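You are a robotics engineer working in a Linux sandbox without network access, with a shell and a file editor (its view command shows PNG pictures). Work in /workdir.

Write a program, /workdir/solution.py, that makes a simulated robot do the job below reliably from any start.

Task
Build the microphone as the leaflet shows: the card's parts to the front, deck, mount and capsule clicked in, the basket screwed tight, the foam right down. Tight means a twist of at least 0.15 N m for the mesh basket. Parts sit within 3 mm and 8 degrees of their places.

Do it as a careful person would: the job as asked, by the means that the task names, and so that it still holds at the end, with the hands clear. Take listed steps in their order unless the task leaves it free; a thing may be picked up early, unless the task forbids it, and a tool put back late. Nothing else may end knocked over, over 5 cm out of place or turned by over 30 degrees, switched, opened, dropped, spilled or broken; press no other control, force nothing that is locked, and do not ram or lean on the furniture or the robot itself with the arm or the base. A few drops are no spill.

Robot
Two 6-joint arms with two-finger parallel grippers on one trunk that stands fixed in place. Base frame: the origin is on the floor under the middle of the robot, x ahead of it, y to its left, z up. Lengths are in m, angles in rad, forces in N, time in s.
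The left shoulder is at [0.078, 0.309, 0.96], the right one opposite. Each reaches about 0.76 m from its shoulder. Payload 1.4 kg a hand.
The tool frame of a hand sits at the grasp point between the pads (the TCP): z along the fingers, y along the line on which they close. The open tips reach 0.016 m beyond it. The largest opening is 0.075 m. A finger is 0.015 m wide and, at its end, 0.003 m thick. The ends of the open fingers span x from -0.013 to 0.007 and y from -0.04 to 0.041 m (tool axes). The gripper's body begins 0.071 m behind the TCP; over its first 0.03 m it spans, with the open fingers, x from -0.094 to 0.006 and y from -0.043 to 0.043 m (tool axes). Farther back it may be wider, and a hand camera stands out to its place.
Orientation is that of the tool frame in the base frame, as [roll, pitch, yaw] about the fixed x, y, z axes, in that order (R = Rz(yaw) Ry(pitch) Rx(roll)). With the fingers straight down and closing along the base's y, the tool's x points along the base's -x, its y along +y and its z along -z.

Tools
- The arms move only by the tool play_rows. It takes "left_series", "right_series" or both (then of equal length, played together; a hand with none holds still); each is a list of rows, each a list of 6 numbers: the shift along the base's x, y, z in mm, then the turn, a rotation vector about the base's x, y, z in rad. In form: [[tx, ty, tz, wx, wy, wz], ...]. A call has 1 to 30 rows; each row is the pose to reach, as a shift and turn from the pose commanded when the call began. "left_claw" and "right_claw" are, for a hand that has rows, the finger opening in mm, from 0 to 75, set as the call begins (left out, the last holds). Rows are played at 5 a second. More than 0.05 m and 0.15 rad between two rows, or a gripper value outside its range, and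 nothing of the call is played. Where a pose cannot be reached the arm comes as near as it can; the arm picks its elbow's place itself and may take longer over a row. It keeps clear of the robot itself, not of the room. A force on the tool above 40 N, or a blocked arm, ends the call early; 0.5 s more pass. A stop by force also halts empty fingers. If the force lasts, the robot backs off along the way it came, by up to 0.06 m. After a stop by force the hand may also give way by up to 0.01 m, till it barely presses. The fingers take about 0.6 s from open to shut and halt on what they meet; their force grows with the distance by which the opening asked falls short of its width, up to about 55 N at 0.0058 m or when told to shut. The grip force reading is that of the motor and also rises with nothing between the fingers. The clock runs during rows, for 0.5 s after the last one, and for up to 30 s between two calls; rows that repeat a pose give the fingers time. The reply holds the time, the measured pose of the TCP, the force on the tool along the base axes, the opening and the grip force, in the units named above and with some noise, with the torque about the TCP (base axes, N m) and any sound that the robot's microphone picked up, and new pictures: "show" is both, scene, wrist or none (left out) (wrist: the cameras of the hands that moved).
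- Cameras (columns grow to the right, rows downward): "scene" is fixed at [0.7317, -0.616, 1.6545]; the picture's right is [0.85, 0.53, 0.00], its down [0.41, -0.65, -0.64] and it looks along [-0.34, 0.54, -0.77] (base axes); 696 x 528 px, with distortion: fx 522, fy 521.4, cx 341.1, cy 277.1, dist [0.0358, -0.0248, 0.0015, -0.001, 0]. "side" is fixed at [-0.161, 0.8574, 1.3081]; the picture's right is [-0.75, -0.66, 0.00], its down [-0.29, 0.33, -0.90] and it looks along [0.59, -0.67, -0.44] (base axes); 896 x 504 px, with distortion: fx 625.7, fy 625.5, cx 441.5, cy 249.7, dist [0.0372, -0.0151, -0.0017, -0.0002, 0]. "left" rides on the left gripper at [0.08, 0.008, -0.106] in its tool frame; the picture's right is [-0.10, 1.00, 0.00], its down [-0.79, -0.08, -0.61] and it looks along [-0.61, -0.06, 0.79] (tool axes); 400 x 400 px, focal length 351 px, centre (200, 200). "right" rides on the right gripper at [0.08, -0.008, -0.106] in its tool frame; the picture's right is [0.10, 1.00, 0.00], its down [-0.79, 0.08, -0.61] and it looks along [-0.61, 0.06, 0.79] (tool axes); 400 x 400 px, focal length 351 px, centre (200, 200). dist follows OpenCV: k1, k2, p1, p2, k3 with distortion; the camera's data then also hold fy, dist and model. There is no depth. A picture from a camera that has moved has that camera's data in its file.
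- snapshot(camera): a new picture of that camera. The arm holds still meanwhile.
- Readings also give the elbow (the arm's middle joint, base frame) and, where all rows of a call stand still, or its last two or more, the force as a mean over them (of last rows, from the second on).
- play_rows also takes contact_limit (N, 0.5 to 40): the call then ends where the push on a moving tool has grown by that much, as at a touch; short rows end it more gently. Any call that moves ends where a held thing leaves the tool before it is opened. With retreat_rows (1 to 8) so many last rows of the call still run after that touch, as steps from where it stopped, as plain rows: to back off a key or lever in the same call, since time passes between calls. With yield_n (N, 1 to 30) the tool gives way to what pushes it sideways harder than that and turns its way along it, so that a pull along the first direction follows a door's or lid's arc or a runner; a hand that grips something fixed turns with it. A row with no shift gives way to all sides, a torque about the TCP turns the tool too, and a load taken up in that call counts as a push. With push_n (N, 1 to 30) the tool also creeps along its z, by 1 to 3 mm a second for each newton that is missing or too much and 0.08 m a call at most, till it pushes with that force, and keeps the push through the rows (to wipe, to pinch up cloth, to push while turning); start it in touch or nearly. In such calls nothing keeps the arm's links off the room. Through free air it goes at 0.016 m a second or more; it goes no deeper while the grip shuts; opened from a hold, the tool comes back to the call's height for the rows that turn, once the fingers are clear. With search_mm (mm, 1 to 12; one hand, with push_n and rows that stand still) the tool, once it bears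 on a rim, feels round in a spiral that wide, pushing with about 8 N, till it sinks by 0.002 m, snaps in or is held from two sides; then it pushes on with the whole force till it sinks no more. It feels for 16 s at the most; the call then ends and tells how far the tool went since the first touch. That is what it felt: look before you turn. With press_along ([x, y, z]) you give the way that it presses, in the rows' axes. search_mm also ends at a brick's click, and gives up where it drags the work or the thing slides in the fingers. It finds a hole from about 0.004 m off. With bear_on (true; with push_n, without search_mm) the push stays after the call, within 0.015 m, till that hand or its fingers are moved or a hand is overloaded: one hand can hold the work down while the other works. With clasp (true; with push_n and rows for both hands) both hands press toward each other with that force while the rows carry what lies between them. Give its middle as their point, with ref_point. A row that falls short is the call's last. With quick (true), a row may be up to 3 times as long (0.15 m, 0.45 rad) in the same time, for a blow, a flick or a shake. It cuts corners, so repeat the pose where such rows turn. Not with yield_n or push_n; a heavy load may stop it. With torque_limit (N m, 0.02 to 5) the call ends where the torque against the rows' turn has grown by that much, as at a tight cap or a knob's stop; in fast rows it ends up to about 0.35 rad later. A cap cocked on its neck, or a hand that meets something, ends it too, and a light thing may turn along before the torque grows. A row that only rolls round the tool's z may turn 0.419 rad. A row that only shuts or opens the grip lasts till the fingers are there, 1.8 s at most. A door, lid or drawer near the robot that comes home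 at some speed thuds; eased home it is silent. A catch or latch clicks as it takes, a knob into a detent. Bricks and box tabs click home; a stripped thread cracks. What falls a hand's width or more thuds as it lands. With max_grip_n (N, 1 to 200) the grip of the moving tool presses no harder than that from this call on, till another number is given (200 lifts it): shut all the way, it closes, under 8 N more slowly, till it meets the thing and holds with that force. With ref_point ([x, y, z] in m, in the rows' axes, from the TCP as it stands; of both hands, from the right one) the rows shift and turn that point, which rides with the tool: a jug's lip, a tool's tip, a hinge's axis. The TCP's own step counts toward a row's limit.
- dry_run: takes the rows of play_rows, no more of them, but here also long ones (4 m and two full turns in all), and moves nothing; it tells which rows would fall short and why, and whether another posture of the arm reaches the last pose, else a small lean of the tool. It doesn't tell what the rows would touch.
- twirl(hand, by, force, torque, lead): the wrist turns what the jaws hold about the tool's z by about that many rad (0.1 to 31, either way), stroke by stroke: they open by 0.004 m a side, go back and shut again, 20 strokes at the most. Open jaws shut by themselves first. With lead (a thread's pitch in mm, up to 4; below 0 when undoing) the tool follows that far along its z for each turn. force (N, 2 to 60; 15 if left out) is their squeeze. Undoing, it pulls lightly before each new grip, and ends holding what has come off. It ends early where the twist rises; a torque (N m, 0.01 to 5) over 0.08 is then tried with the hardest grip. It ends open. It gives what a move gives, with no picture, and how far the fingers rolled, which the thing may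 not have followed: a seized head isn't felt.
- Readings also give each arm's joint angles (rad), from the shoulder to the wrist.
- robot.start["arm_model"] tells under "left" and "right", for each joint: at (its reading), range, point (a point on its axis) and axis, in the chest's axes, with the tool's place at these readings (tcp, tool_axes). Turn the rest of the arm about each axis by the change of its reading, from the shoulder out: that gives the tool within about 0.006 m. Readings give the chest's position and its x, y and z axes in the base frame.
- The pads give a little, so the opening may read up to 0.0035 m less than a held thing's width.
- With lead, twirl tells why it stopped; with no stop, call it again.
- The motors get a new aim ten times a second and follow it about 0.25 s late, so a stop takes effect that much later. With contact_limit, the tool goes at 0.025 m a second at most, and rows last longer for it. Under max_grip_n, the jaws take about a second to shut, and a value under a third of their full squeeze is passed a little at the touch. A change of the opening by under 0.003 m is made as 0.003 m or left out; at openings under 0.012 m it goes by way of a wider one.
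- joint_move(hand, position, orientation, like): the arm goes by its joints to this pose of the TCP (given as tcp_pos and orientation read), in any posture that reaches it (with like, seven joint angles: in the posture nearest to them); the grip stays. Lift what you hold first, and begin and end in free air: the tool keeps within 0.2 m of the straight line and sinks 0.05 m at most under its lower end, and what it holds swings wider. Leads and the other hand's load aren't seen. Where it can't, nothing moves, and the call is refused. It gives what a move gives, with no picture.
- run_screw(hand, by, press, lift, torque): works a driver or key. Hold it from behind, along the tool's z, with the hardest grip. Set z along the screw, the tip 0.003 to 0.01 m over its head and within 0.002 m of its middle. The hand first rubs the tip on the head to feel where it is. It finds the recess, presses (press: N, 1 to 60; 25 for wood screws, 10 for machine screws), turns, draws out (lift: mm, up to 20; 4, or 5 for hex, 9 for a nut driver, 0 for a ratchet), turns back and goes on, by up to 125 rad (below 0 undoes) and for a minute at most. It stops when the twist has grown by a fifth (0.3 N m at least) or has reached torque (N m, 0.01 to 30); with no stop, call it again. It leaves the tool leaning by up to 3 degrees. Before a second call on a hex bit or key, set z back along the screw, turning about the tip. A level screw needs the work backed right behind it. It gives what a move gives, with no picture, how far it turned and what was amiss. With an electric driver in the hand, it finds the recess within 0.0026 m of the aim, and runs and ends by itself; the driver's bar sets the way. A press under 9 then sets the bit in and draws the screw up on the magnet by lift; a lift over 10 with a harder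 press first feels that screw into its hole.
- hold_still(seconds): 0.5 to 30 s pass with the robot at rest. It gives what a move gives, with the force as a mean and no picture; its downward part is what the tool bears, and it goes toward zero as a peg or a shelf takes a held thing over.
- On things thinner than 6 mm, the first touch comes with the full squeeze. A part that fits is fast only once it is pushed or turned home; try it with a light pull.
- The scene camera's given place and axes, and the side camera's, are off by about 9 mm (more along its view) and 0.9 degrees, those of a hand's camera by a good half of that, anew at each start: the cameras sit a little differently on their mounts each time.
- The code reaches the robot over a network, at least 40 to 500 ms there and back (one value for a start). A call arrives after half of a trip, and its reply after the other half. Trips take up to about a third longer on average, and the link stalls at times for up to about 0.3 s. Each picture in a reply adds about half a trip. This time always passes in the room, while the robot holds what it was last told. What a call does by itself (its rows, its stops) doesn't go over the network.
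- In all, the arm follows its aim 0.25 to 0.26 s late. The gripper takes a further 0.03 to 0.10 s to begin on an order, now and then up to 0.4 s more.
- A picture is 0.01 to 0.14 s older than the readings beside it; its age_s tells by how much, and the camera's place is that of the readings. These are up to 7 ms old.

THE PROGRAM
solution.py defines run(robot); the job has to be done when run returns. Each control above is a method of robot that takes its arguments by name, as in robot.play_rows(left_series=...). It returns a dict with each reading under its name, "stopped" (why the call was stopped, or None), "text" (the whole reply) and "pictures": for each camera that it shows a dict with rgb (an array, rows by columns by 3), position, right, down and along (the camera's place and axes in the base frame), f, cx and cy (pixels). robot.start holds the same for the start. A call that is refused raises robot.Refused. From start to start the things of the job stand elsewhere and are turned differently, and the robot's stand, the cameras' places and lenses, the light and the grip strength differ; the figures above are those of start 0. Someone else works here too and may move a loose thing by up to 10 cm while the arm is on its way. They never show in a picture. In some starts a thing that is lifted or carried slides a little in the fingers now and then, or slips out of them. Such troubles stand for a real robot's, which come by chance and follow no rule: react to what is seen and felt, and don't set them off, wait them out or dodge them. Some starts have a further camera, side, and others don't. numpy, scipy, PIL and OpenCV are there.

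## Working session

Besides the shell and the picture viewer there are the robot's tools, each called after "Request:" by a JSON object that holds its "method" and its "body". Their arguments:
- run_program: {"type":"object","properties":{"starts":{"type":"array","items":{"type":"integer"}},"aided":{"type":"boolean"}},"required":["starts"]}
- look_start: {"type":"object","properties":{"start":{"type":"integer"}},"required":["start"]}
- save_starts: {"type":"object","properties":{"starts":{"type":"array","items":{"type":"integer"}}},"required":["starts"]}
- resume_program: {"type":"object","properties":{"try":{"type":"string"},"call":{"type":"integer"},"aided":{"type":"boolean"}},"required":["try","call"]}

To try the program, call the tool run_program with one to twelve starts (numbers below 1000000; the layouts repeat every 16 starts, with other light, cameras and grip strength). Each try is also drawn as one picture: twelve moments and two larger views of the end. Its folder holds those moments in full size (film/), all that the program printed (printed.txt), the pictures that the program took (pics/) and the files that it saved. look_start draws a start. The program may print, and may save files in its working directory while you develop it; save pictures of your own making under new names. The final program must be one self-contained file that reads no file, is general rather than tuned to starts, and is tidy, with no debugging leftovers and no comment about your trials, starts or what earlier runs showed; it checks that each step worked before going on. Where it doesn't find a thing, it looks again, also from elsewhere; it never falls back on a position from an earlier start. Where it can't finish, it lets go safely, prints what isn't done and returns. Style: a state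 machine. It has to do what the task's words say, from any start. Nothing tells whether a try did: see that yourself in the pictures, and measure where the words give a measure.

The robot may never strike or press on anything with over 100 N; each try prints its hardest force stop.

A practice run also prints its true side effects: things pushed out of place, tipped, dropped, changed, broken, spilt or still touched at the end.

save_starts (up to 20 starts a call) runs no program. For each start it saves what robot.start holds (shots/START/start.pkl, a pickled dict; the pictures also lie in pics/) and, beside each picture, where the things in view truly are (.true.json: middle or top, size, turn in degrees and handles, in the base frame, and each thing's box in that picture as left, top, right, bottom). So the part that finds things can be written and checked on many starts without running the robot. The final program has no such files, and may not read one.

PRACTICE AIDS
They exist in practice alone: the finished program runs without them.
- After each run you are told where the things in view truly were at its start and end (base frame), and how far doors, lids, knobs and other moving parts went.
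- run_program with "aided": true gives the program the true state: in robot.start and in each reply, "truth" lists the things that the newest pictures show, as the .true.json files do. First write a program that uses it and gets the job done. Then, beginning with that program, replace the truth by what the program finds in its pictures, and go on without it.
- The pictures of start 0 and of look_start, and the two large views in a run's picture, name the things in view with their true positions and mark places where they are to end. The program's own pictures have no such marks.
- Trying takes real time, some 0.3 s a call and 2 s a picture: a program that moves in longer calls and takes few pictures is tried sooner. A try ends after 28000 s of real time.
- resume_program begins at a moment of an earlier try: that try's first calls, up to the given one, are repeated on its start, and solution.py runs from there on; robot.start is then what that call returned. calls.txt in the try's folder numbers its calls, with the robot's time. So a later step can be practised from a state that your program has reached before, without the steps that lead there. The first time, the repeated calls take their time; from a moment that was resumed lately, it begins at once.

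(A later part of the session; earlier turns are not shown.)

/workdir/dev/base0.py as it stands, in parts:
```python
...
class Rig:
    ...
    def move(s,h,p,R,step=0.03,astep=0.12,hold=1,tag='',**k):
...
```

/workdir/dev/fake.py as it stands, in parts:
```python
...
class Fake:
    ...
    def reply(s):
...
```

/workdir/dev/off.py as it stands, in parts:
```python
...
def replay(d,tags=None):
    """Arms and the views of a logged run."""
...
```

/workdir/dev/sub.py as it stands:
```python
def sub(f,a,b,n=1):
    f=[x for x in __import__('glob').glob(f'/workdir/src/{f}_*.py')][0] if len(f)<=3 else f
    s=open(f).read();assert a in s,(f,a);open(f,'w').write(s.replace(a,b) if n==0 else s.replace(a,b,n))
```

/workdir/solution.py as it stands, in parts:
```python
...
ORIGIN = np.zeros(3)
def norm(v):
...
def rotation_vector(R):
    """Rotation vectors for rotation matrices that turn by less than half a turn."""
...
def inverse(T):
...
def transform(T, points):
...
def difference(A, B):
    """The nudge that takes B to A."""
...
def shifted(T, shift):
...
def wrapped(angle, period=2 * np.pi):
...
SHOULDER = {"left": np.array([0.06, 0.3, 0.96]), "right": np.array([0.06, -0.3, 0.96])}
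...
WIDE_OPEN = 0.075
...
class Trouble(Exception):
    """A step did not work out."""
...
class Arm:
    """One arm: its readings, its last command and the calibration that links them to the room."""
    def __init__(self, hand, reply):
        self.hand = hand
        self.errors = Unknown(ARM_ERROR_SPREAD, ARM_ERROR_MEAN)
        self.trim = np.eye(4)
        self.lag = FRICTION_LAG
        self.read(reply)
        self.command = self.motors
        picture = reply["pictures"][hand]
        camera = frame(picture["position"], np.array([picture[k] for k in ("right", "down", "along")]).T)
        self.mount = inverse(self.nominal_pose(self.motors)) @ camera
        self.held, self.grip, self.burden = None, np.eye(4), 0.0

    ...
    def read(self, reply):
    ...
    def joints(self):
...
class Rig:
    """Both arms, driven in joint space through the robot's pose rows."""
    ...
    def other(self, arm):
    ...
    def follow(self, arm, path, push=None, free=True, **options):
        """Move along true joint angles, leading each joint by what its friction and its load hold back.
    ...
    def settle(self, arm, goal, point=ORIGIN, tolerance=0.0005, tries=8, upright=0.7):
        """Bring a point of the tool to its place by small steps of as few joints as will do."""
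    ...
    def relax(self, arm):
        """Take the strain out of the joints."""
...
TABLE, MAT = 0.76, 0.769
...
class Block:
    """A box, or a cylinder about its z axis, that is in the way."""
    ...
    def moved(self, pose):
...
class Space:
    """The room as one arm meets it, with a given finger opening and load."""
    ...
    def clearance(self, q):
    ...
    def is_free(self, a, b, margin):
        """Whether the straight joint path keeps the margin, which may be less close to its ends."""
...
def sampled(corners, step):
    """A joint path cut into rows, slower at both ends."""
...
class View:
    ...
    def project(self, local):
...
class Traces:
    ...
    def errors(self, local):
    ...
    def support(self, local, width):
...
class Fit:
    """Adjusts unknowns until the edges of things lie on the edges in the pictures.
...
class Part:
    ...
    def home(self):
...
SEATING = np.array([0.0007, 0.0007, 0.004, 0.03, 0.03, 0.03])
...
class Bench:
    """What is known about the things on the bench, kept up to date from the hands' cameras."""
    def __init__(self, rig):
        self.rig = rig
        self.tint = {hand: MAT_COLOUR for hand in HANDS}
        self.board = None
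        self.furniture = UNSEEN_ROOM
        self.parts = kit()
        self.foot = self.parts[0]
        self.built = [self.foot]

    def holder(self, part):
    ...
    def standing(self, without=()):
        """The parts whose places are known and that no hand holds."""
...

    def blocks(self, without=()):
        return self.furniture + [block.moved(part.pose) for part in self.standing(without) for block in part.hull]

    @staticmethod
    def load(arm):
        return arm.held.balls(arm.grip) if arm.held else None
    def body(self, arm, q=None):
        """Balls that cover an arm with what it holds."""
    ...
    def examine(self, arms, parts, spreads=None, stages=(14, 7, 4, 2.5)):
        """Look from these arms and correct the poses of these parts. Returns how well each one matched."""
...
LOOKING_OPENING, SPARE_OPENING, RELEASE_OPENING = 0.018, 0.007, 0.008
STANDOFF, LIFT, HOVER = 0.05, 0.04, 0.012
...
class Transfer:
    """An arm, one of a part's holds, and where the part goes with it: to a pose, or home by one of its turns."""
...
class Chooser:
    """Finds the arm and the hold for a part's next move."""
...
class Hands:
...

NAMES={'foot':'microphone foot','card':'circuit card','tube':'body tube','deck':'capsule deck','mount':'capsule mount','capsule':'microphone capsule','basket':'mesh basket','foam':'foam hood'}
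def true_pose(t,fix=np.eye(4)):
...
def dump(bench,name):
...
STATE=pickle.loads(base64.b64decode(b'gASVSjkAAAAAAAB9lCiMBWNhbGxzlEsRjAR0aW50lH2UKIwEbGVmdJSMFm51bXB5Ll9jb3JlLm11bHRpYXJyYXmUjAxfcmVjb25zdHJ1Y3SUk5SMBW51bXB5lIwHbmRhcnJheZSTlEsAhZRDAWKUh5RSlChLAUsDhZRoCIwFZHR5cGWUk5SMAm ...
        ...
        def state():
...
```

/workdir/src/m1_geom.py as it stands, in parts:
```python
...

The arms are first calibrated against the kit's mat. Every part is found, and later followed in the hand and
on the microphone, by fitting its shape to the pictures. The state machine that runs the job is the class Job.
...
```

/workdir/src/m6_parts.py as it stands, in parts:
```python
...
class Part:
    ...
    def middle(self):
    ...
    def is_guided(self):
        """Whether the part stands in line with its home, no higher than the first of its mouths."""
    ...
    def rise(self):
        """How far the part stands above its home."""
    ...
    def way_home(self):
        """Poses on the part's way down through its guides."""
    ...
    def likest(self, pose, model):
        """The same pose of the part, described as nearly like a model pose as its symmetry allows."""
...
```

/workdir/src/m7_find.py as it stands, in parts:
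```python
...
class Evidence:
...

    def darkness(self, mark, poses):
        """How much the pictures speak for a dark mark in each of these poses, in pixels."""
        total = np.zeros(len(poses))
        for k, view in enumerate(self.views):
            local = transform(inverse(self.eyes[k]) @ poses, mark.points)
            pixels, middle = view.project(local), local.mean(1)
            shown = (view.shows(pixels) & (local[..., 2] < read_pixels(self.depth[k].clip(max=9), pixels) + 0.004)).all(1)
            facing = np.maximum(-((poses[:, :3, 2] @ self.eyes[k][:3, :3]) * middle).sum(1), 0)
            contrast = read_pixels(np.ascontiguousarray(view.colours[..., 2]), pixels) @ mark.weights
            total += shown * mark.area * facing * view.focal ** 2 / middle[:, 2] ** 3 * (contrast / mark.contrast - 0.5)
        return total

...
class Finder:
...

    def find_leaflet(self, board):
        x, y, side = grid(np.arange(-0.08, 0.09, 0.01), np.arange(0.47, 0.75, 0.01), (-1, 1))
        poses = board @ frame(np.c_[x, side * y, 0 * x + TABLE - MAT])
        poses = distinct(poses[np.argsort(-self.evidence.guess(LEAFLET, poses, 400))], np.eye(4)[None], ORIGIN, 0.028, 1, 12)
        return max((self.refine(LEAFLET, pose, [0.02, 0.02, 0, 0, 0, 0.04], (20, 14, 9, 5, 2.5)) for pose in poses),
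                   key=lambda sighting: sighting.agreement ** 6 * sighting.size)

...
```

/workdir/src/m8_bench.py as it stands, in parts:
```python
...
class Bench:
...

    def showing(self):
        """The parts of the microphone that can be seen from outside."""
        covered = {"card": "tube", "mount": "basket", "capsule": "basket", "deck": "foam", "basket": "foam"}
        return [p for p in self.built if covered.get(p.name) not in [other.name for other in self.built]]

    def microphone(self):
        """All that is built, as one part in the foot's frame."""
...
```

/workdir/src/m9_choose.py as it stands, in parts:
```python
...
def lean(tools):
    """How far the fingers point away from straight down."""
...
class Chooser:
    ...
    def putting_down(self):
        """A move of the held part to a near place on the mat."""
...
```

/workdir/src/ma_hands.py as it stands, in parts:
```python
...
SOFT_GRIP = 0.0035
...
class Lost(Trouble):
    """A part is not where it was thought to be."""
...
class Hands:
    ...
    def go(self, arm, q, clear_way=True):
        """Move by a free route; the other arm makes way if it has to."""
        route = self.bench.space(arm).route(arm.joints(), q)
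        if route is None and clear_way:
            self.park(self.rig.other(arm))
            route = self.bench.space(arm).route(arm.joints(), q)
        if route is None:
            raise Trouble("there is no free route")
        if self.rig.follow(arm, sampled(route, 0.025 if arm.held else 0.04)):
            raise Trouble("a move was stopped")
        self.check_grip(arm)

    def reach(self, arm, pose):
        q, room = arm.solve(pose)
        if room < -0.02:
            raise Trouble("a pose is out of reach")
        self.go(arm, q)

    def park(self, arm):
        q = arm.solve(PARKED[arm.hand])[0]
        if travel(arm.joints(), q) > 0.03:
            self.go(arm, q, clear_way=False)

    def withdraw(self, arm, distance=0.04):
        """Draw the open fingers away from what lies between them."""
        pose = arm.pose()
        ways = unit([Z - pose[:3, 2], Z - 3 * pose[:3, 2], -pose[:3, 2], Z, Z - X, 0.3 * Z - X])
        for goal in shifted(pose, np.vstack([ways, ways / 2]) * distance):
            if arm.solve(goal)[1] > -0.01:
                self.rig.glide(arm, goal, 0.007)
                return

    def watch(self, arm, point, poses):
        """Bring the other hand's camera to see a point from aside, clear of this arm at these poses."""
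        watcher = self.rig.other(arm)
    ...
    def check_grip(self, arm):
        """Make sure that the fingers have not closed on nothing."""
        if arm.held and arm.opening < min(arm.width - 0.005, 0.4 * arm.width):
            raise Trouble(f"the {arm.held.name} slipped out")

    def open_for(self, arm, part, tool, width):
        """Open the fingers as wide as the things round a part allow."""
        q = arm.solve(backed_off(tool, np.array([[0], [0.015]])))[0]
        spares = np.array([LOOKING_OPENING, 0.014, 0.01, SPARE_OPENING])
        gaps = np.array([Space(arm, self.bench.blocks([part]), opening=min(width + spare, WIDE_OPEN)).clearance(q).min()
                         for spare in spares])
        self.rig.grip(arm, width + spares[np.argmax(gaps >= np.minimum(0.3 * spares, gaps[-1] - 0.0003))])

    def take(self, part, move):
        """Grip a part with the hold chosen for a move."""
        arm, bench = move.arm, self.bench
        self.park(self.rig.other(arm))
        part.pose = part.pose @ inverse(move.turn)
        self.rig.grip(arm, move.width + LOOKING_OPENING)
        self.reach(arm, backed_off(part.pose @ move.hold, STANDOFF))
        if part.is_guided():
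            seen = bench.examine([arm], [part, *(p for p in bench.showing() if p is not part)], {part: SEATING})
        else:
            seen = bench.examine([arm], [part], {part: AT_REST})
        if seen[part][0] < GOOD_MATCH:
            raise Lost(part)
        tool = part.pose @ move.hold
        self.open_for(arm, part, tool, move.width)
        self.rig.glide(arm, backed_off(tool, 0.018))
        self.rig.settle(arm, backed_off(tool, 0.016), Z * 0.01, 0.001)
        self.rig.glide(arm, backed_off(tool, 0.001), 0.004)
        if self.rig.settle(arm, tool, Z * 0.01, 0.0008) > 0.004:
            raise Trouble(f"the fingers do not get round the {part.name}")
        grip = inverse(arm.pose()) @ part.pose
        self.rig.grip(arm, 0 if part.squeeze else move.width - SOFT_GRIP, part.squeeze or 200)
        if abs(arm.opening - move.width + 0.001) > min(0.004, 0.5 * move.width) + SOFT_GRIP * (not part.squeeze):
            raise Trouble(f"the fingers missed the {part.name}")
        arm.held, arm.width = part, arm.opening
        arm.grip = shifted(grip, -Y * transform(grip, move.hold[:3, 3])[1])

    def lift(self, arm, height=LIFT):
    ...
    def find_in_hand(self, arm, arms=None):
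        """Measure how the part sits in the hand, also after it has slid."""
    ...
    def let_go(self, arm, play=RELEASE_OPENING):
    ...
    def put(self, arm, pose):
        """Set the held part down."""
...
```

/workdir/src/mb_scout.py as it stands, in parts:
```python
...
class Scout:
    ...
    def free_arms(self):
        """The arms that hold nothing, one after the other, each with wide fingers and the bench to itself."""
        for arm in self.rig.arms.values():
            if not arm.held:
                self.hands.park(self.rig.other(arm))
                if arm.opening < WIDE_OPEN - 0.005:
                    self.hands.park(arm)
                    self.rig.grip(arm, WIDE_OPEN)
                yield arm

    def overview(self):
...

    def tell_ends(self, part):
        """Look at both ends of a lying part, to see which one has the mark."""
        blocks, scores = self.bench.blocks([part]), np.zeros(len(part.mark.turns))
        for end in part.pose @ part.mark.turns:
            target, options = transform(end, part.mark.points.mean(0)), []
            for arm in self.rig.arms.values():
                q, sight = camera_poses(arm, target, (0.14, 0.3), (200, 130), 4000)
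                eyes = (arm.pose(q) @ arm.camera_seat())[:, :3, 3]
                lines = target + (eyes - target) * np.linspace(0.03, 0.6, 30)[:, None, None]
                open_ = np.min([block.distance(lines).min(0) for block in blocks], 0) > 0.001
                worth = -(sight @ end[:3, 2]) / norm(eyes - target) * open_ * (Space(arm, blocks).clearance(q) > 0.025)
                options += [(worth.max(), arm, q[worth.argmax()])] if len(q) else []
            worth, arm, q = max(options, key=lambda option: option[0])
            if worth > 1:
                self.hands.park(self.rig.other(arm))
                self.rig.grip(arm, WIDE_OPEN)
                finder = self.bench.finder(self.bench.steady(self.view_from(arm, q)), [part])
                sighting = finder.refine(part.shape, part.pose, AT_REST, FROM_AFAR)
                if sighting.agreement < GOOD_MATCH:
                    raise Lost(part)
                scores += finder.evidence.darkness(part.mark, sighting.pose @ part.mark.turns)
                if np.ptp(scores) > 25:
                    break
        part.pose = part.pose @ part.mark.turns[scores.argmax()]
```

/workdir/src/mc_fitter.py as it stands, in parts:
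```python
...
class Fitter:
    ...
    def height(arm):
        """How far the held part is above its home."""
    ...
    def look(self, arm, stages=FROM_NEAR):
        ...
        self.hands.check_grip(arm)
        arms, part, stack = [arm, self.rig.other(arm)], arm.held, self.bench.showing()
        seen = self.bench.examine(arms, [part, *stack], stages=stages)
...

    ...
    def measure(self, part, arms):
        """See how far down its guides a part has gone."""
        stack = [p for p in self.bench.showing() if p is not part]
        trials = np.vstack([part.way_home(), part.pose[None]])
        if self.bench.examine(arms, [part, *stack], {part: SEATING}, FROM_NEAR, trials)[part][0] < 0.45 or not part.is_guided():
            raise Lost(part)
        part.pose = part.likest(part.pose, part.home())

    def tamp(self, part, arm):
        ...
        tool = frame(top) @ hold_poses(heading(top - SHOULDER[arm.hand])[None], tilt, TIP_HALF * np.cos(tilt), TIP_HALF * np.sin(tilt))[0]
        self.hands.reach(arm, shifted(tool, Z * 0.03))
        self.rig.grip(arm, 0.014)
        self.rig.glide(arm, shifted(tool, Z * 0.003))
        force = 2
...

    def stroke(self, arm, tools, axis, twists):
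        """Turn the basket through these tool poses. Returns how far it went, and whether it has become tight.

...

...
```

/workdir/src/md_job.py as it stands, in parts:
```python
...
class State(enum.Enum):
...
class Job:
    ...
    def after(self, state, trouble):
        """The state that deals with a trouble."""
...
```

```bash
        return k * STROKE_STEP, excess >= TIGHT_TWIST

    def tighten(self, basket):
        """Screw the basket down, stroke by stroke, until the twist shows that it is tight. Returns the arm used."""
        arm, holds = Chooser(self.bench, basket).screwing_stroke()
        if arm is None:
            raise Trouble("no hand can turn the basket")
        width, middle = basket.holds.widths[0], len(holds) // 2
        self.hands.park(self.rig.other(arm))
        self.rig.grip(arm, width + LOOKING_OPENING)
        self.hands.reach(arm, backed_off(shifted(holds[middle], basket.pose[:3, 3]), STANDOFF))
        self.measure(basket, [arm])
        axis = basket.pose[:3, 3]
        tools = shifted(holds, axis)
        self.rig.glide(arm, tools[middle])
        twists, turn, tight = [FREE_TWIST] * 3, 0.0, False
        while turn < LONGEST_SCREWING and not tight:
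            self.rig.follow(arm, self.back_along(arm, tools, 0))
            self.rig.settle(arm, tools[0], tolerance=0.0012, tries=2)
            self.rig.grip(arm, 0, BASKET_GRIP)
            if abs(arm.opening - width) > 0.005:
                raise Trouble("the fingers missed the basket")
            angle, tight = self.stroke(arm, tools, axis, twists)
            turn += angle
            self.rig.grip(arm, width + STROKE_OPENING)
        self.rig.follow(arm, self.back_along(arm, tools, middle))
        self.hands.withdraw(arm)
        if not tight:
            raise Trouble("the basket does not get tight")
        return arm

    @staticmethod
    def back_along(arm, tools, goal):
        """The joint path along a stroke from where the arm is to the pose with that number."""
        path = arm.solve(tools)[0]
        return path[np.linspace(k := travel(arm.joints(), path).argmin(), goal, abs(k - goal) + 1).round().astype(int)]
E
cat > src/md_job.py <<'E'


# ----------------------------------------------------------------------------- the job

MOST_TROUBLES, MOST_MOVES, MOST_PUSHES = 6, 10, 4
SEATED, SOFTLY_SEATED = 0.0015, 0.0022


class State(enum.Enum):
    SURVEY = "survey"
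    LOCATE = "locate"
    CHOOSE = "choose"
    TAKE = "take"
    SET_DOWN = "set_down"
    INSERT = "insert"
    CHECK = "check"
    PUSH_HOME = "push_home"
    TIGHTEN = "tighten"
    NEXT_PART = "next_part"
    RECOVER = "recover"
    FINISH = "finish"
    GIVE_UP = "give_up"


class Job:
    """The state machine. Each state is a method that does one step, checks it and returns the next state."""

    def __init__(self, robot):
        self.robot, self.rig = robot, Rig(robot)
        self.bench = Bench(self.rig)
        self.hands = Hands(self.bench)
        self.scout, self.fitter = Scout(self.hands), Fitter(self.hands)
        self.to_do = list(self.bench.parts)
        self.site = self.move = None
        self.arms = []
        self.counts = collections.Counter()
        self.snaps_before = 0

    @property
    def part(self):
        return self.to_do[0]

    def run(self, state=State.SURVEY):
        while state:
            try:
                state = getattr(self, state.value)()
            except (Trouble, self.robot.Refused) as trouble:
                print(f"{state.value}: {trouble}")
                state = self.after(state, trouble)

    def after(self, state, trouble):
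        """The state that deals with a trouble."""
        if isinstance(trouble, Lost) and trouble.part not in self.bench.lost:
            self.bench.lost.append(trouble.part)
        self.counts["troubles"] += 1
        if state in (State.FINISH, State.GIVE_UP):
            return state if self.counts["troubles"] < MOST_TROUBLES + 3 else None
        return State.RECOVER if self.counts["troubles"] <= MOST_TROUBLES else State.GIVE_UP

    def survey(self):
        for arm in self.rig.arms.values():
            self.rig.synchronise(arm)
        self.bench.lost = self.scout.survey()
        return State.LOCATE

    def locate(self):
        for part in list(self.bench.lost):
            self.scout.locate(part)
            self.bench.lost.remove(part)
        self.arms = []
        return State.CHOOSE

    def choose(self):
        part, bench = self.part, self.bench
        if not bench.holder(part):
            if part.is_guided():
                return State.CHECK
            if part.shape is MOUNT and abs(part.pose[2, 2]) < 0.7:
                self.scout.tell_ends(part)
        self.counts["moves"] += 1
        chooser = Chooser(bench, part)
        if part is bench.foot:
            self.site = chooser.building_site() if self.site is None else self.site
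            self.move = chooser.toward(self.site) if self.counts["moves"] < 6 else None
        else:
            self.move = chooser.next_move() if self.counts["moves"] <= MOST_MOVES else None
        if not self.move and chooser.holder:
            self.move = chooser.putting_down()
        if self.move:
            return State.TAKE
        if part is bench.foot and not chooser.holder:
            return State.NEXT_PART
        raise Trouble(f"no hand has a way to move the {part.name}")

    def take(self):
        arm = self.move.arm
        if arm.held:
            arm.grip = arm.grip @ inverse(self.move.turn)
        else:
            self.hands.take(self.part, self.move)
            self.hands.lift(arm)
        return State.INSERT if self.move.goal is None else State.SET_DOWN

    def set_down(self):
        self.hands.put(self.move.arm, self.move.goal)
        return State.CHOOSE

    def insert(self):
        self.fitter.insert(self.move.arm, self.move.through)
        self.arms = list(self.rig.arms.values())
        return State.CHECK

    def check(self):
        part = self.part
        self.fitter.measure(part, self.arms or [self.scout.face(part)])
        if part not in self.bench.built:
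            self.bench.built.append(part)
        if part.clicks:
            done = part.rise() < (0.003 if self.rig.sounds["snap"] > self.snaps_before else 0.0007 * (self.counts["pushes"] > 1))
        elif part.shape is BASKET and not self.counts["tightened"]:
            return State.TIGHTEN if part.rise() < part.engaged + SEATED else State.PUSH_HOME
        else:
            done = part.rise() < SOFTLY_SEATED
        return State.NEXT_PART if done else State.PUSH_HOME

    def push_home(self):
        part = self.part
        self.counts["pushes"] += 1
        if self.counts["pushes"] > MOST_PUSHES:
            return State.GIVE_UP
        move = Chooser(self.bench, part).straight_home(part.turns[:1])
        if move is None:
            raise Trouble(f"no hand can push the {part.name}")
        if part.squeeze:
            self.hands.take(part, move)
            self.fitter.push_home(move.arm)
            self.hands.let_go(move.arm)
        else:
            self.fitter.tamp(part, move.arm)
        self.arms = [move.arm] if part.squeeze else []
        return State.CHECK

    def tighten(self):
        self.arms = [self.fitter.tighten(self.part)]
        self.counts["tightened"] += 1
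        return State.CHECK

    def next_part(self):
        self.to_do.pop(0)
        self.counts.clear()
        self.snaps_before = self.rig.sounds["snap"]
        return State.CHOOSE if self.to_do else State.FINISH

    def recover(self):
        for arm in self.rig.arms.values():
            self.hands.come_clear(arm)
        return State.SURVEY if self.bench.board is None else State.LOCATE

    def finish(self):
        for arm in self.rig.arms.values():
            self.hands.park(arm)
        print("The microphone is built.")

    def give_up(self):
        print("Not done:", ", ".join(part.name for part in self.to_do))
        for arm in self.rig.arms.values():
            self.hands.park(arm)


def run(robot):
    Job(robot).run()
E
```

```text
(no output)
```

```bash
cd /workdir && python3 - <<'E'
exec(open('dev/sub.py').read())
sub('m8','''    def showing(self):
        """The parts of the microphone that can be seen from outside."""
        covered = {"card": "tube", "mount": "basket", "capsule": "basket", "deck": "foam", "basket": "foam"}
        return [p for p in self.built if covered.get(p.name) not in [other.name for other in self.built]]

''','''    def beneath(self, part):
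        """The built parts other than this one."""
        return [other for other in self.built if other is not part]

''')
sub('ma','[part, *(p for p in bench.showing() if p is not part)]','[part, *bench.beneath(part)]')
sub('mc','arm.held, self.bench.showing()','arm.held, self.bench.beneath(arm.held)')
sub('mc','''        stack = [p for p in self.bench.showing() if p is not part]
        trials = np.vstack([part.way_home(), part.pose[None]])
        if self.bench.examine(arms, [part, *stack], {part: SEATING}, FROM_NEAR, trials)[part][0] < 0.45 or not part.is_guided():
''','''        trials = np.vstack([part.way_home(), part.pose[None]])
        seen = self.bench.examine(arms, [part, *self.bench.beneath(part)], {part: SEATING}, FROM_NEAR, trials)
        if seen[part][0] < 0.45 or not part.is_guided():
''')
sub('ma','''            self.go(arm, q, clear_way=False)

''','''            self.go(arm, q, clear_way=False)
        if not arm.held and arm.opening < WIDE_OPEN - 0.005:
            self.rig.grip(arm, WIDE_OPEN)

    def get_ready(self, arm, opening=WIDE_OPEN):
        """Give an empty hand the bench to itself, and set its fingers where there is room to."""
        self.park(self.rig.other(arm))
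        if Space(arm, self.bench.blocks(), opening=min(opening, WIDE_OPEN)).clearance(arm.joints()[None])[0] < 0.003:
            self.park(arm)
        if abs(arm.opening - opening) > 0.003:
            self.rig.grip(arm, opening)

''')
sub('ma','''        self.park(self.rig.other(arm))
        part.pose = part.pose @ inverse(move.turn)
        self.rig.grip(arm, move.width + LOOKING_OPENING)
''','''        self.get_ready(arm, move.width + LOOKING_OPENING)
        part.pose = part.pose @ inverse(move.turn)
''')
sub('ma','''        self.open_for(arm, part, tool, move.width)
''','''        opening = self.opening_for(arm, part, tool, move.width)
        self.rig.grip(arm, opening)
''')
sub('ma','''    def open_for(self, arm, part, tool, width):
        """Open the fingers as wide as the things round a part allow."""''','''    def opening_for(self, arm, part, tool, width):
        """The widest opening for the fingers that the things round a part allow."""''')
sub('ma','''        self.rig.grip(arm, width + spares[np.argmax(gaps >= np.minimum(0.3 * spares, gaps[-1] - 0.0003))])''','''        return width + spares[np.argmax(gaps >= np.minimum(0.3 * spares, gaps[-1] - 0.0003))]''')
sub('ma','''        if self.rig.settle(arm, tool, Z * 0.01, 0.0008) > 0.004:
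            raise Trouble(f"the fingers do not get round the {part.name}")
        grip = inverse(arm.pose()) @ part.pose
        self.rig.grip(arm, 0 if part.squeeze else move.width - SOFT_GRIP, part.squeeze or 200)
        if abs(arm.opening - move.width + 0.001) > min(0.004, 0.5 * move.width) + SOFT_GRIP * (not part.squeeze):
            raise Trouble(f"the fingers missed the {part.name}")
''','''        there = self.rig.settle(arm, tool, Z * 0.01, 0.0008) < 0.004
        grip = inverse(arm.pose()) @ part.pose
        if there:
            self.rig.grip(arm, 0 if part.squeeze else move.width - SOFT_GRIP, part.squeeze or 200)
        if not there or part.squeeze and abs(arm.opening - move.width + 0.0009) > min(0.004, 0.4 * move.width):
            self.rig.grip(arm, opening)
            self.withdraw(arm)
            raise Lost(part)
''')
sub('ma','''        if arm.held and arm.opening < min(arm.width - 0.005, 0.4 * arm.width):''','''        if arm.held and arm.opening < 0.4 * arm.width:''')
open('src/ma_hands.py','a').write('''
    def come_clear(self, arm):
        """After a trouble: see what the hand still holds, and raise it from whatever it is near."""
        if not arm.burden:
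            self.rig.relax(arm)
        part = arm.held
        if part:
            try:
                self.check_grip(arm)
                if part is not self.bench.foot:
                    self.find_in_hand(arm)
            except Trouble:
                arm.held, arm.burden = None, 0.0
                self.bench.lose(part)
            part.pose = arm.pose() @ arm.grip
        if arm.held and part.is_guided():
            if part.rise() < part.engaged + 0.002:
                self.let_go(arm)
            else:
                self.lift(arm, part.mouths[0] + HOVER - part.rise())
        space = Space(arm, self.bench.blocks(self.bench.lost, unsure=False), self.bench.body(self.rig.other(arm)), load=self.bench.load(arm))
        exits = [q for q in space.exits(arm.joints()) if space.is_free(arm.joints(), q, 0.01)]
        if exits and arm.pose()[2, 3] < MAT + 0.13:
            self.rig.follow(arm, sampled([arm.joints(), max(exits, key=lambda q: arm.pose(q)[2, 3])], 0.015))
''')
sub('m8','''    def blocks(self, without=()):
        """All that is in the way, with room for the lost parts wherever they may have got to."""
        blocks = [block.moved(part.pose) for part in self.standing(without) for block in part.hull]
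        for part in self.lost:
''','''    def lose(self, part):
        if part not in self.lost:
            self.lost.append(part)

    def blocks(self, without=()):
        """All that is in the way, with room for the lost parts wherever they may have got to."""
        blocks = [block.moved(part.pose) for part in self.standing(without) for block in part.hull]
        for part in (part for part in self.lost if part not in without):
''')
sub('ma','''        space = Space(arm, self.bench.blocks(self.bench.lost, unsure=False), self.bench.body(self.rig.other(arm)), load=self.bench.load(arm))
''','''        space = self.bench.space(arm, self.bench.lost)
''')
sub('mb','''                self.hands.park(self.rig.other(arm))
                if arm.opening < WIDE_OPEN - 0.005:
                    self.hands.park(arm)
                    self.rig.grip(arm, WIDE_OPEN)
''','''                self.hands.get_ready(arm)
''')
sub('mb','''                self.hands.park(self.rig.other(arm))
                self.rig.grip(arm, WIDE_OPEN)
''','''                self.hands.get_ready(arm)
''')
sub('mb','''    def tell_ends(self''','''    def face(self, part):
        """Bring the nearer hand's camera to see a part from aside. Returns that arm."""
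        arm = min(self.rig.arms.values(), key=lambda arm: norm(SHOULDER[arm.hand] - part.middle()))
        self.hands.get_ready(arm)
        return self.hands.watch(self.rig.other(arm), part.middle(), [self.rig.other(arm).pose()])

    def tell_ends(self''')
sub('mc','''        self.hands.park(self.rig.other(arm))
        self.rig.grip(arm, width + LOOKING_OPENING)
''','''        self.hands.get_ready(arm, width + LOOKING_OPENING)
''')
sub('mc','''        self.hands.reach(arm, shifted(tool, Z * 0.03))
        self.rig.grip(arm, 0.014)
''','''        self.hands.get_ready(arm, 0.014)
        self.hands.reach(arm, shifted(tool, Z * 0.03))
''')
sub('mc','''        self.rig.grip(arm, WIDE_OPEN)

    def stroke''','''
    def stroke''')
sub('md','''        if isinstance(trouble, Lost) and trouble.part not in self.bench.lost:
            self.bench.lost.append(trouble.part)
''','''        if isinstance(trouble, Lost):
            self.bench.lose(trouble.part)
''')
sub('md','State.SURVEY if self.bench.board is None','State.SURVEY if self.bench.foot.pose is None')
sub('md','''        print("The microphone is built.")
''','')
sub('md','''        print("Not done:", ", ".join(part.name for part in self.to_do))
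        for arm in self.rig.arms.values():
            self.hands.park(arm)
''','''        for arm in self.rig.arms.values():
            self.hands.come_clear(arm)
            if arm.held and (move := Chooser(self.bench, arm.held).putting_down()):
                self.hands.put(arm, move.goal)
        return State.FINISH
''')
sub('md','''                state = self.after(state, trouble)
''','''                state = self.after(state, trouble)
        print("Not done: " + ", ".join(part.name for part in self.to_do) if self.to_do else "The microphone is built.")
''')
E
cat > dev/trace.py <<'E'


import pickle, time, traceback, sys
np.set_printoptions(precision=1, suppress=True, linewidth=190)
LOG = []; BASE = [0]; TRUE = {}; JOB = [None]; DRAW = [True]
_out = open('trace.txt', 'w')
def tr(*a): print(BASE[0] + len(LOG), *a, file=_out, flush=True)
NAMES={'foot':'microphone foot','card':'circuit card','tube':'body tube','deck':'capsule deck','mount':'capsule mount','capsule':'microphone capsule','basket':'mesh basket','foam':'foam hood'}
def truth(r):
    t = r.get('truth') or []
    t = t['things'] if isinstance(t, dict) else t
    return {x['name']: x for x in t}
_call = Rig.call
def _logged(self, control, **arguments):
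    r = _call(self, control, **arguments)
    LOG.append(dict(name=control, args=arguments, reply=r))
    if r['stopped']: tr('STOP', r['stopped'])
    if 'out of reach' in r['text']: tr('OUT', r['text'][:300])
    if r.get('heard'): tr('HEARD', r['heard'])
    for n, t in truth(r).items():
        if n in TRUE and norm(np.array(t['centre']) - TRUE[n]['centre']) > .002 and not (JOB[0] and JOB[0].to_do and NAMES[JOB[0].part.name] == n):
            tr('MOVED', n, (np.array(t['centre']) - TRUE[n]['centre']) * 1e3)
        TRUE[n] = t
    return r
Rig.call = _logged
def true_rel(rig, part):
    T = truth(rig.reply); n = NAMES[part.name]
    if n not in T or NAMES['foot'] not in TRUE: return ''
    a, b = T[n], TRUE[NAMES['foot']]
    return f"TRUE xy{(np.array(a['centre']) - b['centre'])[:2] * 1e3} z{a['foot_top_z'][0] * 1e3 - 769:.0f} yaw{wrapped(a['yaw'] - b['yaw'], 360):.0f} tilt{a['tilt']:.0f}"
_Fit = Fit.__init__; LAST = [None]
def _fit(self, sights, *a): _Fit(self, sights, *a); LAST[0] = self, sights
Fit.__init__ = _fit
def draw_last(name):
    fit, sights = LAST[0]; ims = []
    for view, _, _ in sights:
        im = cv2.resize((255 * (view.rgb[..., ::-1] / 255.) ** .7).astype(np.uint8), None, fx=2, fy=2, interpolation=cv2.INTER_CUBIC)
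        for t in fit.traces:
            if t.view is view:
                loc = transform(inverse(view.camera.pose()) @ t.thing.pose(), t.points); ok = t.support(loc, 1.).max(1) > .12
                for p, o in zip(view.project(loc), ok): cv2.circle(im, tuple(np.round(((p + .5) * 2 - .5) * 4).astype(int).tolist()), 3, (0, 255, 0) if o else (255, 0, 255), -1, cv2.LINE_AA, 2)
        ims.append(cv2.rotate(im[:640], cv2.ROTATE_180))
    cv2.imwrite(name, np.hstack(ims), [1, 90])
_examine = Bench.examine
def _drawn(self, arms, parts, spreads=None, stages=FROM_AFAR, trials=None):
    p = parts[0]; arm = self.holder(p); before = arm.grip if arm else p.pose
    r = _examine(self, arms, parts, spreads, stages, trials)
    if DRAW[0]: draw_last(f'ex{BASE[0] + len(LOG):04d}.jpg')
    d = difference(arm.grip if arm else p.pose, before) * [1e3, 1e3, 1e3, 57.3, 57.3, 57.3]; s = ''
    if p.base and p.base in self.built:
        pose = arm.pose() @ arm.grip if arm else p.pose; L = inverse(p.home()) @ p.likest(pose, p.home())
        if norm(L[:2, 3]) < .02: s = f'off{L[:3, 3] * 1e3}{rotation_vector(L[:3, :3]) * 57.3} ' + true_rel(self.rig, p)
    tr('  ex', 'T' * (trials is not None), p.name, ' '.join(f'{a * 100:.0f}/{n}' for a, n in r.values()), f'd{d}', s)
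    return r
Bench.examine = _drawn
def wrap(cls, name, show):
    f = getattr(cls, name)
    def g(self, *a, **k):
        r = f(self, *a, **k); s = show(self, r, *a, **k)
        if s: tr(s)
        return r
    setattr(cls, name, g)
def _found(self, r, part, *a):
    t = TRUE.get(NAMES[part.name]); c = transform(r.pose, part.shape.centre)
    return f'  find {part.name} agr{r.agreement:.2f} odds{r.odds / max(r.size, 1):.2f} n{r.size:.0f} at{c * 1e3} up{r.pose[:3, 2] * 10}' + (f" err{(c - t['centre']) * 1e3}" if t else '')
wrap(Finder, 'find', _found)
wrap(Finder, 'find_leaflet', lambda s, r, b: f'  leaflet {r.agreement:.2f} {r.pose[:3, 3] * 1e3}')
wrap(Evidence, 'darkness', lambda s, r, m, p: f'  marks {r}' if len(r) == 2 else '')
wrap(Bench, 'calibrate', lambda s, r, v: f'  calibrate {r[1]:.2f} {s.board[:3, 3] * 1e3}')
wrap(Fitter, 'press', lambda s, r, arm, f: f'    press {f} h{s.height(arm) * 1e3:.1f}')
wrap(Fitter, 'sink', lambda s, r, arm, f: f'    sink {f * 1e3:.0f} h{s.height(arm) * 1e3:.1f}')
wrap(Fitter, 'lower', lambda s, r, arm, f: f'    lower {f * 1e3:.0f} h{s.height(arm) * 1e3:.1f}')
wrap(Fitter, 'stroke', lambda s, r, arm, tools, axis, tw: f'    stroke {r[0]:.1f} {r[1]} ' + ' '.join(f'{t * 1e3:.0f}' for t in tw[-int(r[0] / .2 + 1.5):]))
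wrap(Hands, 'take', lambda s, r, part, m: f'  taken w{m.arm.opening * 1e3:.1f}/{m.width * 1e3:.1f} dev{difference(inverse(m.arm.grip), m.hold)[:3] * 1e3}')
wrap(Job, 'after', lambda s, r, st, t: f'TROUBLE {t}')
def _chosen(s, r):
    m = s.move
    if r is State.TAKE: return f'  move {m.arm.hand} cost{m.cost:.1f} w{m.width * 1e3:.0f} lean{np.degrees(lean(m.hold)):.0f} through={m.through} goal={None if m.goal is None else (m.goal[:3, 3] * 1e3, m.goal[:3, 2] * 10)}'
wrap(Job, 'choose', _chosen)
def snapshot_of(job, state):
    b = job.bench; P = b.parts; ix = lambda L: [P.index(p) for p in L]
    plain = lambda o, skip: {k: v for k, v in o.__dict__.items() if k not in skip}
    return dict(calls=BASE[0] + len(LOG), state=state, tint=b.tint, board=b.board, leaflet=b.leaflet, furniture=[(x.pose, x.half, x.round) for x in b.furniture], poses=[p.pose for p in P],
                pen=[p.holds.penalties for p in P], built=ix(b.built), lost=ix(b.lost), to_do=ix(job.to_do), sounds=job.rig.sounds, job=plain(job, ('robot', 'rig', 'bench', 'hands', 'scout', 'fitter', 'to_do', 'move', 'arms') + STATES),
                jarms=[a.hand for a in job.arms], move=job.move and tuple(job.move._replace(arm=job.move.arm.hand)), true=TRUE, random=job.scout.random,
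                arms={h: dict(plain(a, ('errors', 'held')), E=a.errors.__dict__, H=P.index(a.held) if a.held else None) for h, a in job.rig.arms.items()})
STATES = tuple(s.value for s in State)
def restore(job, s):
    b = job.bench; P = b.parts; A = job.rig.arms; BASE[0] = s['calls']; TRUE.update(s['true']); job.scout.random = s['random']
    b.tint, b.board, b.leaflet = s['tint'], s['board'], s['leaflet']; b.furniture = [Block(*x) for x in s['furniture']]
    b.built, b.lost, job.to_do = ([P[i] for i in s[k]] for k in ('built', 'lost', 'to_do')); job.rig.sounds = s['sounds']; job.__dict__.update(s['job'])
    for p, T, pen in zip(P, s['poses'], s['pen']):
        p.pose = T
        if len(pen) == len(p.holds.penalties): p.holds.penalties[:] = pen
    job.arms = [A[h] for h in s['jarms']]; job.move = s['move'] and Transfer(*s['move'])._replace(arm=A[s['move'][1]])
    for h, a in A.items():
        d = dict(s['arms'][h]); a.errors.__dict__.update(d.pop('E')); k = d.pop('H'); a.held = None if k is None else P[k]; a.__dict__.update(d)
    return State(s['state'])
def _state(name):
    f = getattr(Job, name)
    def g(self):
        tr(name.upper(), self.part.name if self.to_do else '', f"t{self.rig.reply['clock']:.0f}")
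        if DRAW[0] and name not in ('next_part', 'survey'): pickle.dump(snapshot_of(self, name), open(f'c{BASE[0] + len(LOG):04d}_{name}.state', 'wb'))
        return f(self)
    setattr(Job, name, g)
for _n in STATES: _state(_n)
_arm_init = Arm.__init__
def _init(self, hand, reply):
    _arm_init(self, hand, reply if hand in (reply.get('pictures') or {}) else dict(reply, pictures={hand: dict(position=ORIGIN, right=X, down=Y, along=Z)}))
Arm.__init__ = _init
def run(robot):
    job = JOB[0] = Job(robot); TRUE.update(truth(robot.start))
    try:
        job.run(*([restore(job, STATE)] if STATE else []))
    except Exception:
        tr(traceback.format_exc()); print('CRASH', traceback.format_exc()[-400:])
    finally:
        if DRAW[0]: pickle.dump(dict(start=robot.start, log=LOG, base=BASE[0]), open('log.pkl', 'wb'))
E
cat > b.sh <<'E'
#!/bin/bash
# usage: b.sh [statefile [extra.py]] -> traced build;  b.sh final -> plain build
cd /workdir
if [ "$1" = final ]; then cat src/m*.py > solution.py; else
cat src/m*.py dev/trace.py > solution.py
if [ -n "$1" ] && [ "$1" != - ]; then python3 -c "
import base64,sys,pickle;b=open('$1','rb').read();print('import base64\nSTATE=pickle.loads(base64.b64decode(%r))'%base64.b64encode(b));print('calls',pickle.loads(b)['calls'],file=sys.stderr)" >> solution.py; else echo "STATE=None" >> solution.py; fi
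[ -n "$2" ] && cat $2 >> solution.py
fi
cd /tmp; python3 -c "exec(open('/workdir/solution.py').read())"
E
cat > dev/replay.py <<'E'
"""usage: replay.py RUN [STATEFILE]: feeds a logged run's replies to the current code (as long as its calls are the same)."""
import glob,pickle,sys,os
for _f in sorted(glob.glob('/workdir/src/m*.py')): exec(compile(open(_f).read(),_f,'exec'))
os.makedirs('/tmp/rp',exist_ok=True);os.chdir('/tmp/rp')
exec(compile(open('/workdir/dev/trace.py').read(),'trace','exec'))
class Diverged(BaseException): pass
class Replay:
    class Refused(Exception): pass
    def __init__(s,run,state=None,strict=True):
        s.d=pickle.load(open(f'/workdir/runs/{run}/log.pkl','rb'));s.n=0 if state is None else state['calls']-s.d['base'];s.strict=strict
        s.start=s.d['log'][s.n-1]['reply'] if s.n else s.d['start']
    def __getattr__(s,name):
        def f(**k):
            if s.n>=len(s.d['log']): raise Diverged('end')
            l=s.d['log'][s.n];s.n+=1
            if l['name']!=name or set(k)!=set(l['args']) or s.strict and any(np.shape(k[x])!=np.shape(l['args'][x]) for x in k): raise Diverged(s.n+s.d['base'])
            return l['reply']
        return f
def state_of(run,name): return pickle.load(open(glob.glob(f'/workdir/runs/{run}/c{name}*.state')[0],'rb'))
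def job_at(run,name,strict=True):
    s=state_of(run,name);job=JOB[0]=Job(Replay(run,s,strict));return job,restore(job,s)
def play(job,state):
    try: job.run(state)
    except Diverged as e: print('diverged',e)
if __name__=='__main__' and len(sys.argv)>1 and sys.argv[0].endswith('replay.py'):
    if len(sys.argv)>2: play(*job_at(sys.argv[1],sys.argv[2]))
    else: JOB[0]=Job(Replay(sys.argv[1]));play(JOB[0],State.SURVEY)
    print(open('/tmp/rp/trace.txt').read())
E
chmod +x b.sh; ./b.sh && python3 -m pyflakes solution.py 2>&1 | head
python3 dev/fake.py 11; cat /tmp/trace.txt | head -20
```

```text
python3.13: No module named pyflakes
survey: the mat does not show clearly
survey: the mat does not show clearly
survey: the mat does not show clearly
survey: the mat does not show clearly
survey: the mat does not show clearly
survey: the mat does not show clearly
survey: the mat does not show clearly
Not done: foot, card, tube, deck, mount, capsule, basket, foam
255 calls 60.516477823257446
```

Request:
{"method": "run_program", "body": {"starts": [11], "aided": true}}

```text
start 11: the program ran to its end; ended at 652 s after 214 calls; force stops 0; side effects: none; picture: runs/022_start11/film.png
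truly, at the start (base frame, m): microphone foot middle [0.502, 0.03, 0.833], turned 75.0 degrees; circuit card middle [0.399, 0.077, 0.774], turned 40.0 degrees; body tube middle [0.556, 0.185, 0.809], turned -117.0 degrees; foam hood middle [0.485, -0.305, 0.792], turned -172.0 degrees; capsule deck middle [0.482, 0.263, 0.78], turned 173.0 degrees; capsule mount middle [0.415, 0.265, 0.783], turned -90.0 degrees; microphone capsule middle [0.415, -0.085, 0.794], turned -90.0 degrees; mesh basket middle [0.505, -0.09, 0.804], turned -90.0 degrees; microphone kit board middle [0.46, 0.045, 0.779], turned -90.0 degrees; cassette deck rewind button middle [0.645, 0.135, 0.826], slid to -0.0 (shut 0.0, open 0.002); cassette deck play button middle [0.645, 0.095, 0.826], slid to -0.0 (shut 0.0, open 0.002); cassette deck power switch middle [0.659, 0.21, 0.835], turned to 0.0 degrees (shut 0.0, open 50.0); cassette deck forward button middle [0.645, 0.055, 0.826], slid to -0.0 (shut 0.0, open 0.002); disc writer verify button middle [0.63, -0.353, 0.802], slid to -0.0 (shut 0.0, open 0.002); drum sampler erase button middle [0.635, -0.525, 0.807], slid to -0.0 (shut 0.0, open 0.002); cassette deck stop button middle [0.645, 0.015, 0.826], slid to -0.0 (shut 0.0, open 0.002)
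truly, at the end (base frame, m): microphone foot middle [0.462, -0.016, 0.833], turned 89.0 degrees; circuit card middle [0.401, 0.079, 0.78], turned 36.0 degrees; body tube middle [0.556, 0.185, 0.809], turned -117.0 degrees; foam hood middle [0.485, -0.305, 0.792], turned -172.0 degrees; capsule deck middle [0.482, 0.263, 0.78], turned 173.0 degrees; capsule mount middle [0.415, 0.265, 0.783], turned -90.0 degrees; microphone capsule middle [0.415, -0.085, 0.794], turned -90.0 degrees; mesh basket middle [0.506, -0.092, 0.804], turned -91.0 degrees; microphone leaflet middle [0.446, 0.608, 0.893], turned -90.0 degrees; cable tester test button middle [0.642, 0.395, 0.807], slid to -0.0 (shut 0.0, open 0.002); disc writer verify button middle [0.63, -0.353, 0.802], slid to -0.0 (shut 0.0, open 0.002)
truly, parts that move: cassette deck rewind button slides from 0 (shut) to 2 (open) mm: -0 at the start, -0 to -0 on the way, -0 at the end; cassette deck play button slides from 0 (shut) to 2 (open) mm: -0 at the start, -0 to -0 on the way, -0 at the end; cassette deck power switch turns from 0 (shut) to 50 (open) degrees: 0 at the start, 0 to 0 on the way, 0 at the end; cassette deck forward button slides from 0 (shut) to 2 (open) mm: -0 at the start, -0 to -0 on the way, -0 at the end; disc writer verify button slides from 0 (shut) to 2 (open) mm: -0 at the start, -0 to -0 on the way, -0 at the end; drum sampler erase button slides from 0 (shut) to 2 (open) mm: -0 at the start, -0 to -0 on the way, -0 at the end; cassette deck stop button slides from 0 (shut) to 2 (open) mm: -0 at the start, -0 to -0 on the way, -0 at the end; cassette deck dub button slides from 0 (shut) to 2 (open) mm: -0 at the start, -0 to -0 on the way, -0 at the end
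take: a move was stopped
take: the card is not where it was expected
take: the card is not where it was expected
take: the card is not where it was expected
locate: the card is nowhere to be seen
locate: a move was stopped
choose: no hand has a way to move the card
choose: no hand has a way to move the card
Not done: card, tube, deck, mount, capsule, basket, foam
```

```bash
cd /workdir && cut -c1-200 runs/022_start11/trace.txt | head -70
```

```text
0 SURVEY foot t0
33   calibrate 0.66 [456.2  48.4 769. ]
33   leaflet 0.97 [437.4 611.6 760. ]
33   find foam agr0.76 odds2.04 n22322 at[ 485.6 -301.7  791.6] up[-0. -0. 10.] err[ 0.6  3.3 -0.4]
33   find tube agr0.85 odds1.82 n12170 at[550.5 189.2 808.6] up[-0.  0. 10.] err[-5.5  4.2 -0.4]
33   find foot agr0.84 odds1.30 n66968 at[498.6  34.  832.9] up[-0. -0. 10.] err[-3.4  4.  -0.1]
33   find card agr0.80 odds2.42 n9474 at[395.1  79.6 773.5] up[ 6.3 -7.4 -2.4] err[-3.9  2.6 -0.5]
33   find basket agr0.95 odds1.60 n23491 at[502.8 -86.  804.1] up[ 0. -0. 10.] err[-2.2  4.   0.1]
33   find deck agr0.85 odds1.13 n4490 at[475.3 266.6 779.9] up[ 0. -0. 10.] err[-6.7  3.6 -0.1]
33   find capsule agr0.96 odds0.74 n5967 at[413.  -82.2 793.9] up[ 0.1 -0.1 10. ] err[-2.   2.8 -0.1]
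33   marks [52.8  0. ]
33   find mount agr0.92 odds1.64 n852 at[408.4 268.  783.6] up[-0. -0. 10.] err[-6.6  3.   0.6]
33 LOCATE foot t92
33 CHOOSE foot t92
33   move left cost-3.0 w37 lean40 through=False goal=(array([449.9,  -8.8, 769. ]), array([ 0.,  0., 10.]))
33 TAKE foot t92
37   ex  foot 99/272 d[-0.5  0.7 -0.1  0.1  0.1  0.4] 
44   taken w36.9/36.8 dev[-0.  -0.5 -0.1]
45 STOP stopped in row 13 (left hand): the arm was blocked; the commanded pose is now the measured one
45 TROUBLE a move was stopped
45 RECOVER foot t146
47 LOCATE foot t154
47 CHOOSE foot t154
47   move left cost-3.3 w37 lean40 through=False goal=(array([449.9,  -8.8, 769. ]), array([ 0.,  0., 10.]))
47 TAKE foot t154
47 SET_DOWN foot t154
49 MOVED mesh basket [ 1. -2.  0.]
57   ex  foot 96/185 d[ 0.9  0.5 -0.   0.   0.  -1.3] 
57 CHOOSE foot t176
57 NEXT_PART foot t176
57 CHOOSE card t176
57   move left cost6.4 w32 lean110 through=False goal=(array([414.2, 119.7, 786.2]), array([-4.9, -8.4, -2.4]))
57 TAKE card t176
60   ex  card 50/153 d[ 0.7 -0.7 -0.2  0.2  0.2 -0. ] 
60 TROUBLE the card is not where it was expected
60 RECOVER card t185
63 LOCATE card t194
73   find card agr0.77 odds1.63 n9760 at[395.1  79.6 773.7] up[ 6.3 -7.4 -2.4] err[-3.9  2.6 -0.3]
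73 CHOOSE card t224
73   move left cost6.4 w32 lean110 through=False goal=(array([414.2, 119.7, 786.2]), array([-4.9, -8.4, -2.4]))
73 TAKE card t224
77   ex  card 49/150 d[ 0.7 -0.9 -0.3  0.2  0.2  0.1] 
77 TROUBLE the card is not where it was expected
77 RECOVER card t242
80 LOCATE card t250
91   find card agr0.75 odds1.93 n11586 at[395.2  79.7 773.6] up[ 6.3 -7.4 -2.4] err[-3.8  2.7 -0.4]
91 CHOOSE card t285
91   move left cost6.4 w32 lean110 through=False goal=(array([414.2, 119.7, 786.2]), array([-4.9, -8.4, -2.4]))
91 TAKE card t285
95   ex  card 50/148 d[ 0.8 -0.9 -0.3  0.2  0.2 -0.1] 
116 TROUBLE the card is not where it was expected
116 RECOVER card t338
119 LOCATE card t346
129   find card agr0.14 odds-2.12 n448 at[463.3 -12.4 920. ] up[-0. -0. 10.] err[ 62.3 -91.4 140. ]
147   find card agr0.30 odds-2.00 n2121 at[415.  178.2 802.2] up[-0.1  0.  10. ] err[14.  99.2 22.2]
158   find card agr0.07 odds-2.30 n719 at[487.4 280.9 773.7] up[ 7.   6.7 -2.4] err[ 86.4 201.9  -6.3]
158 TROUBLE the card is nowhere to be seen
158 RECOVER card t469
161 LOCATE card t478
172   find card agr1.00 odds1.88 n34 at[550.2 -57.4 775.7] up[-8.5 -5.2  0. ] err[ 149.2 -136.4   -4.3]
178 OUT clock: 537.1
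left_tcp_pos: [0.4786, 0.0523, 1.0008]
left_orientation: [-2.93, 0.091, -1.679]
left_contact_force: [-7.9, 5.3, -4.1]
left_wrist_torque: [-0.19, -0.05, 0.04]
left_grip_width: 0.0749
left_gripper_force: 0.1
left_joint angles: [0.506, 0.707, 0.0, 0.785, 1.489, 1.733, 1.946]
left_elbow: [0
178 TROUBLE a move was stopped
```

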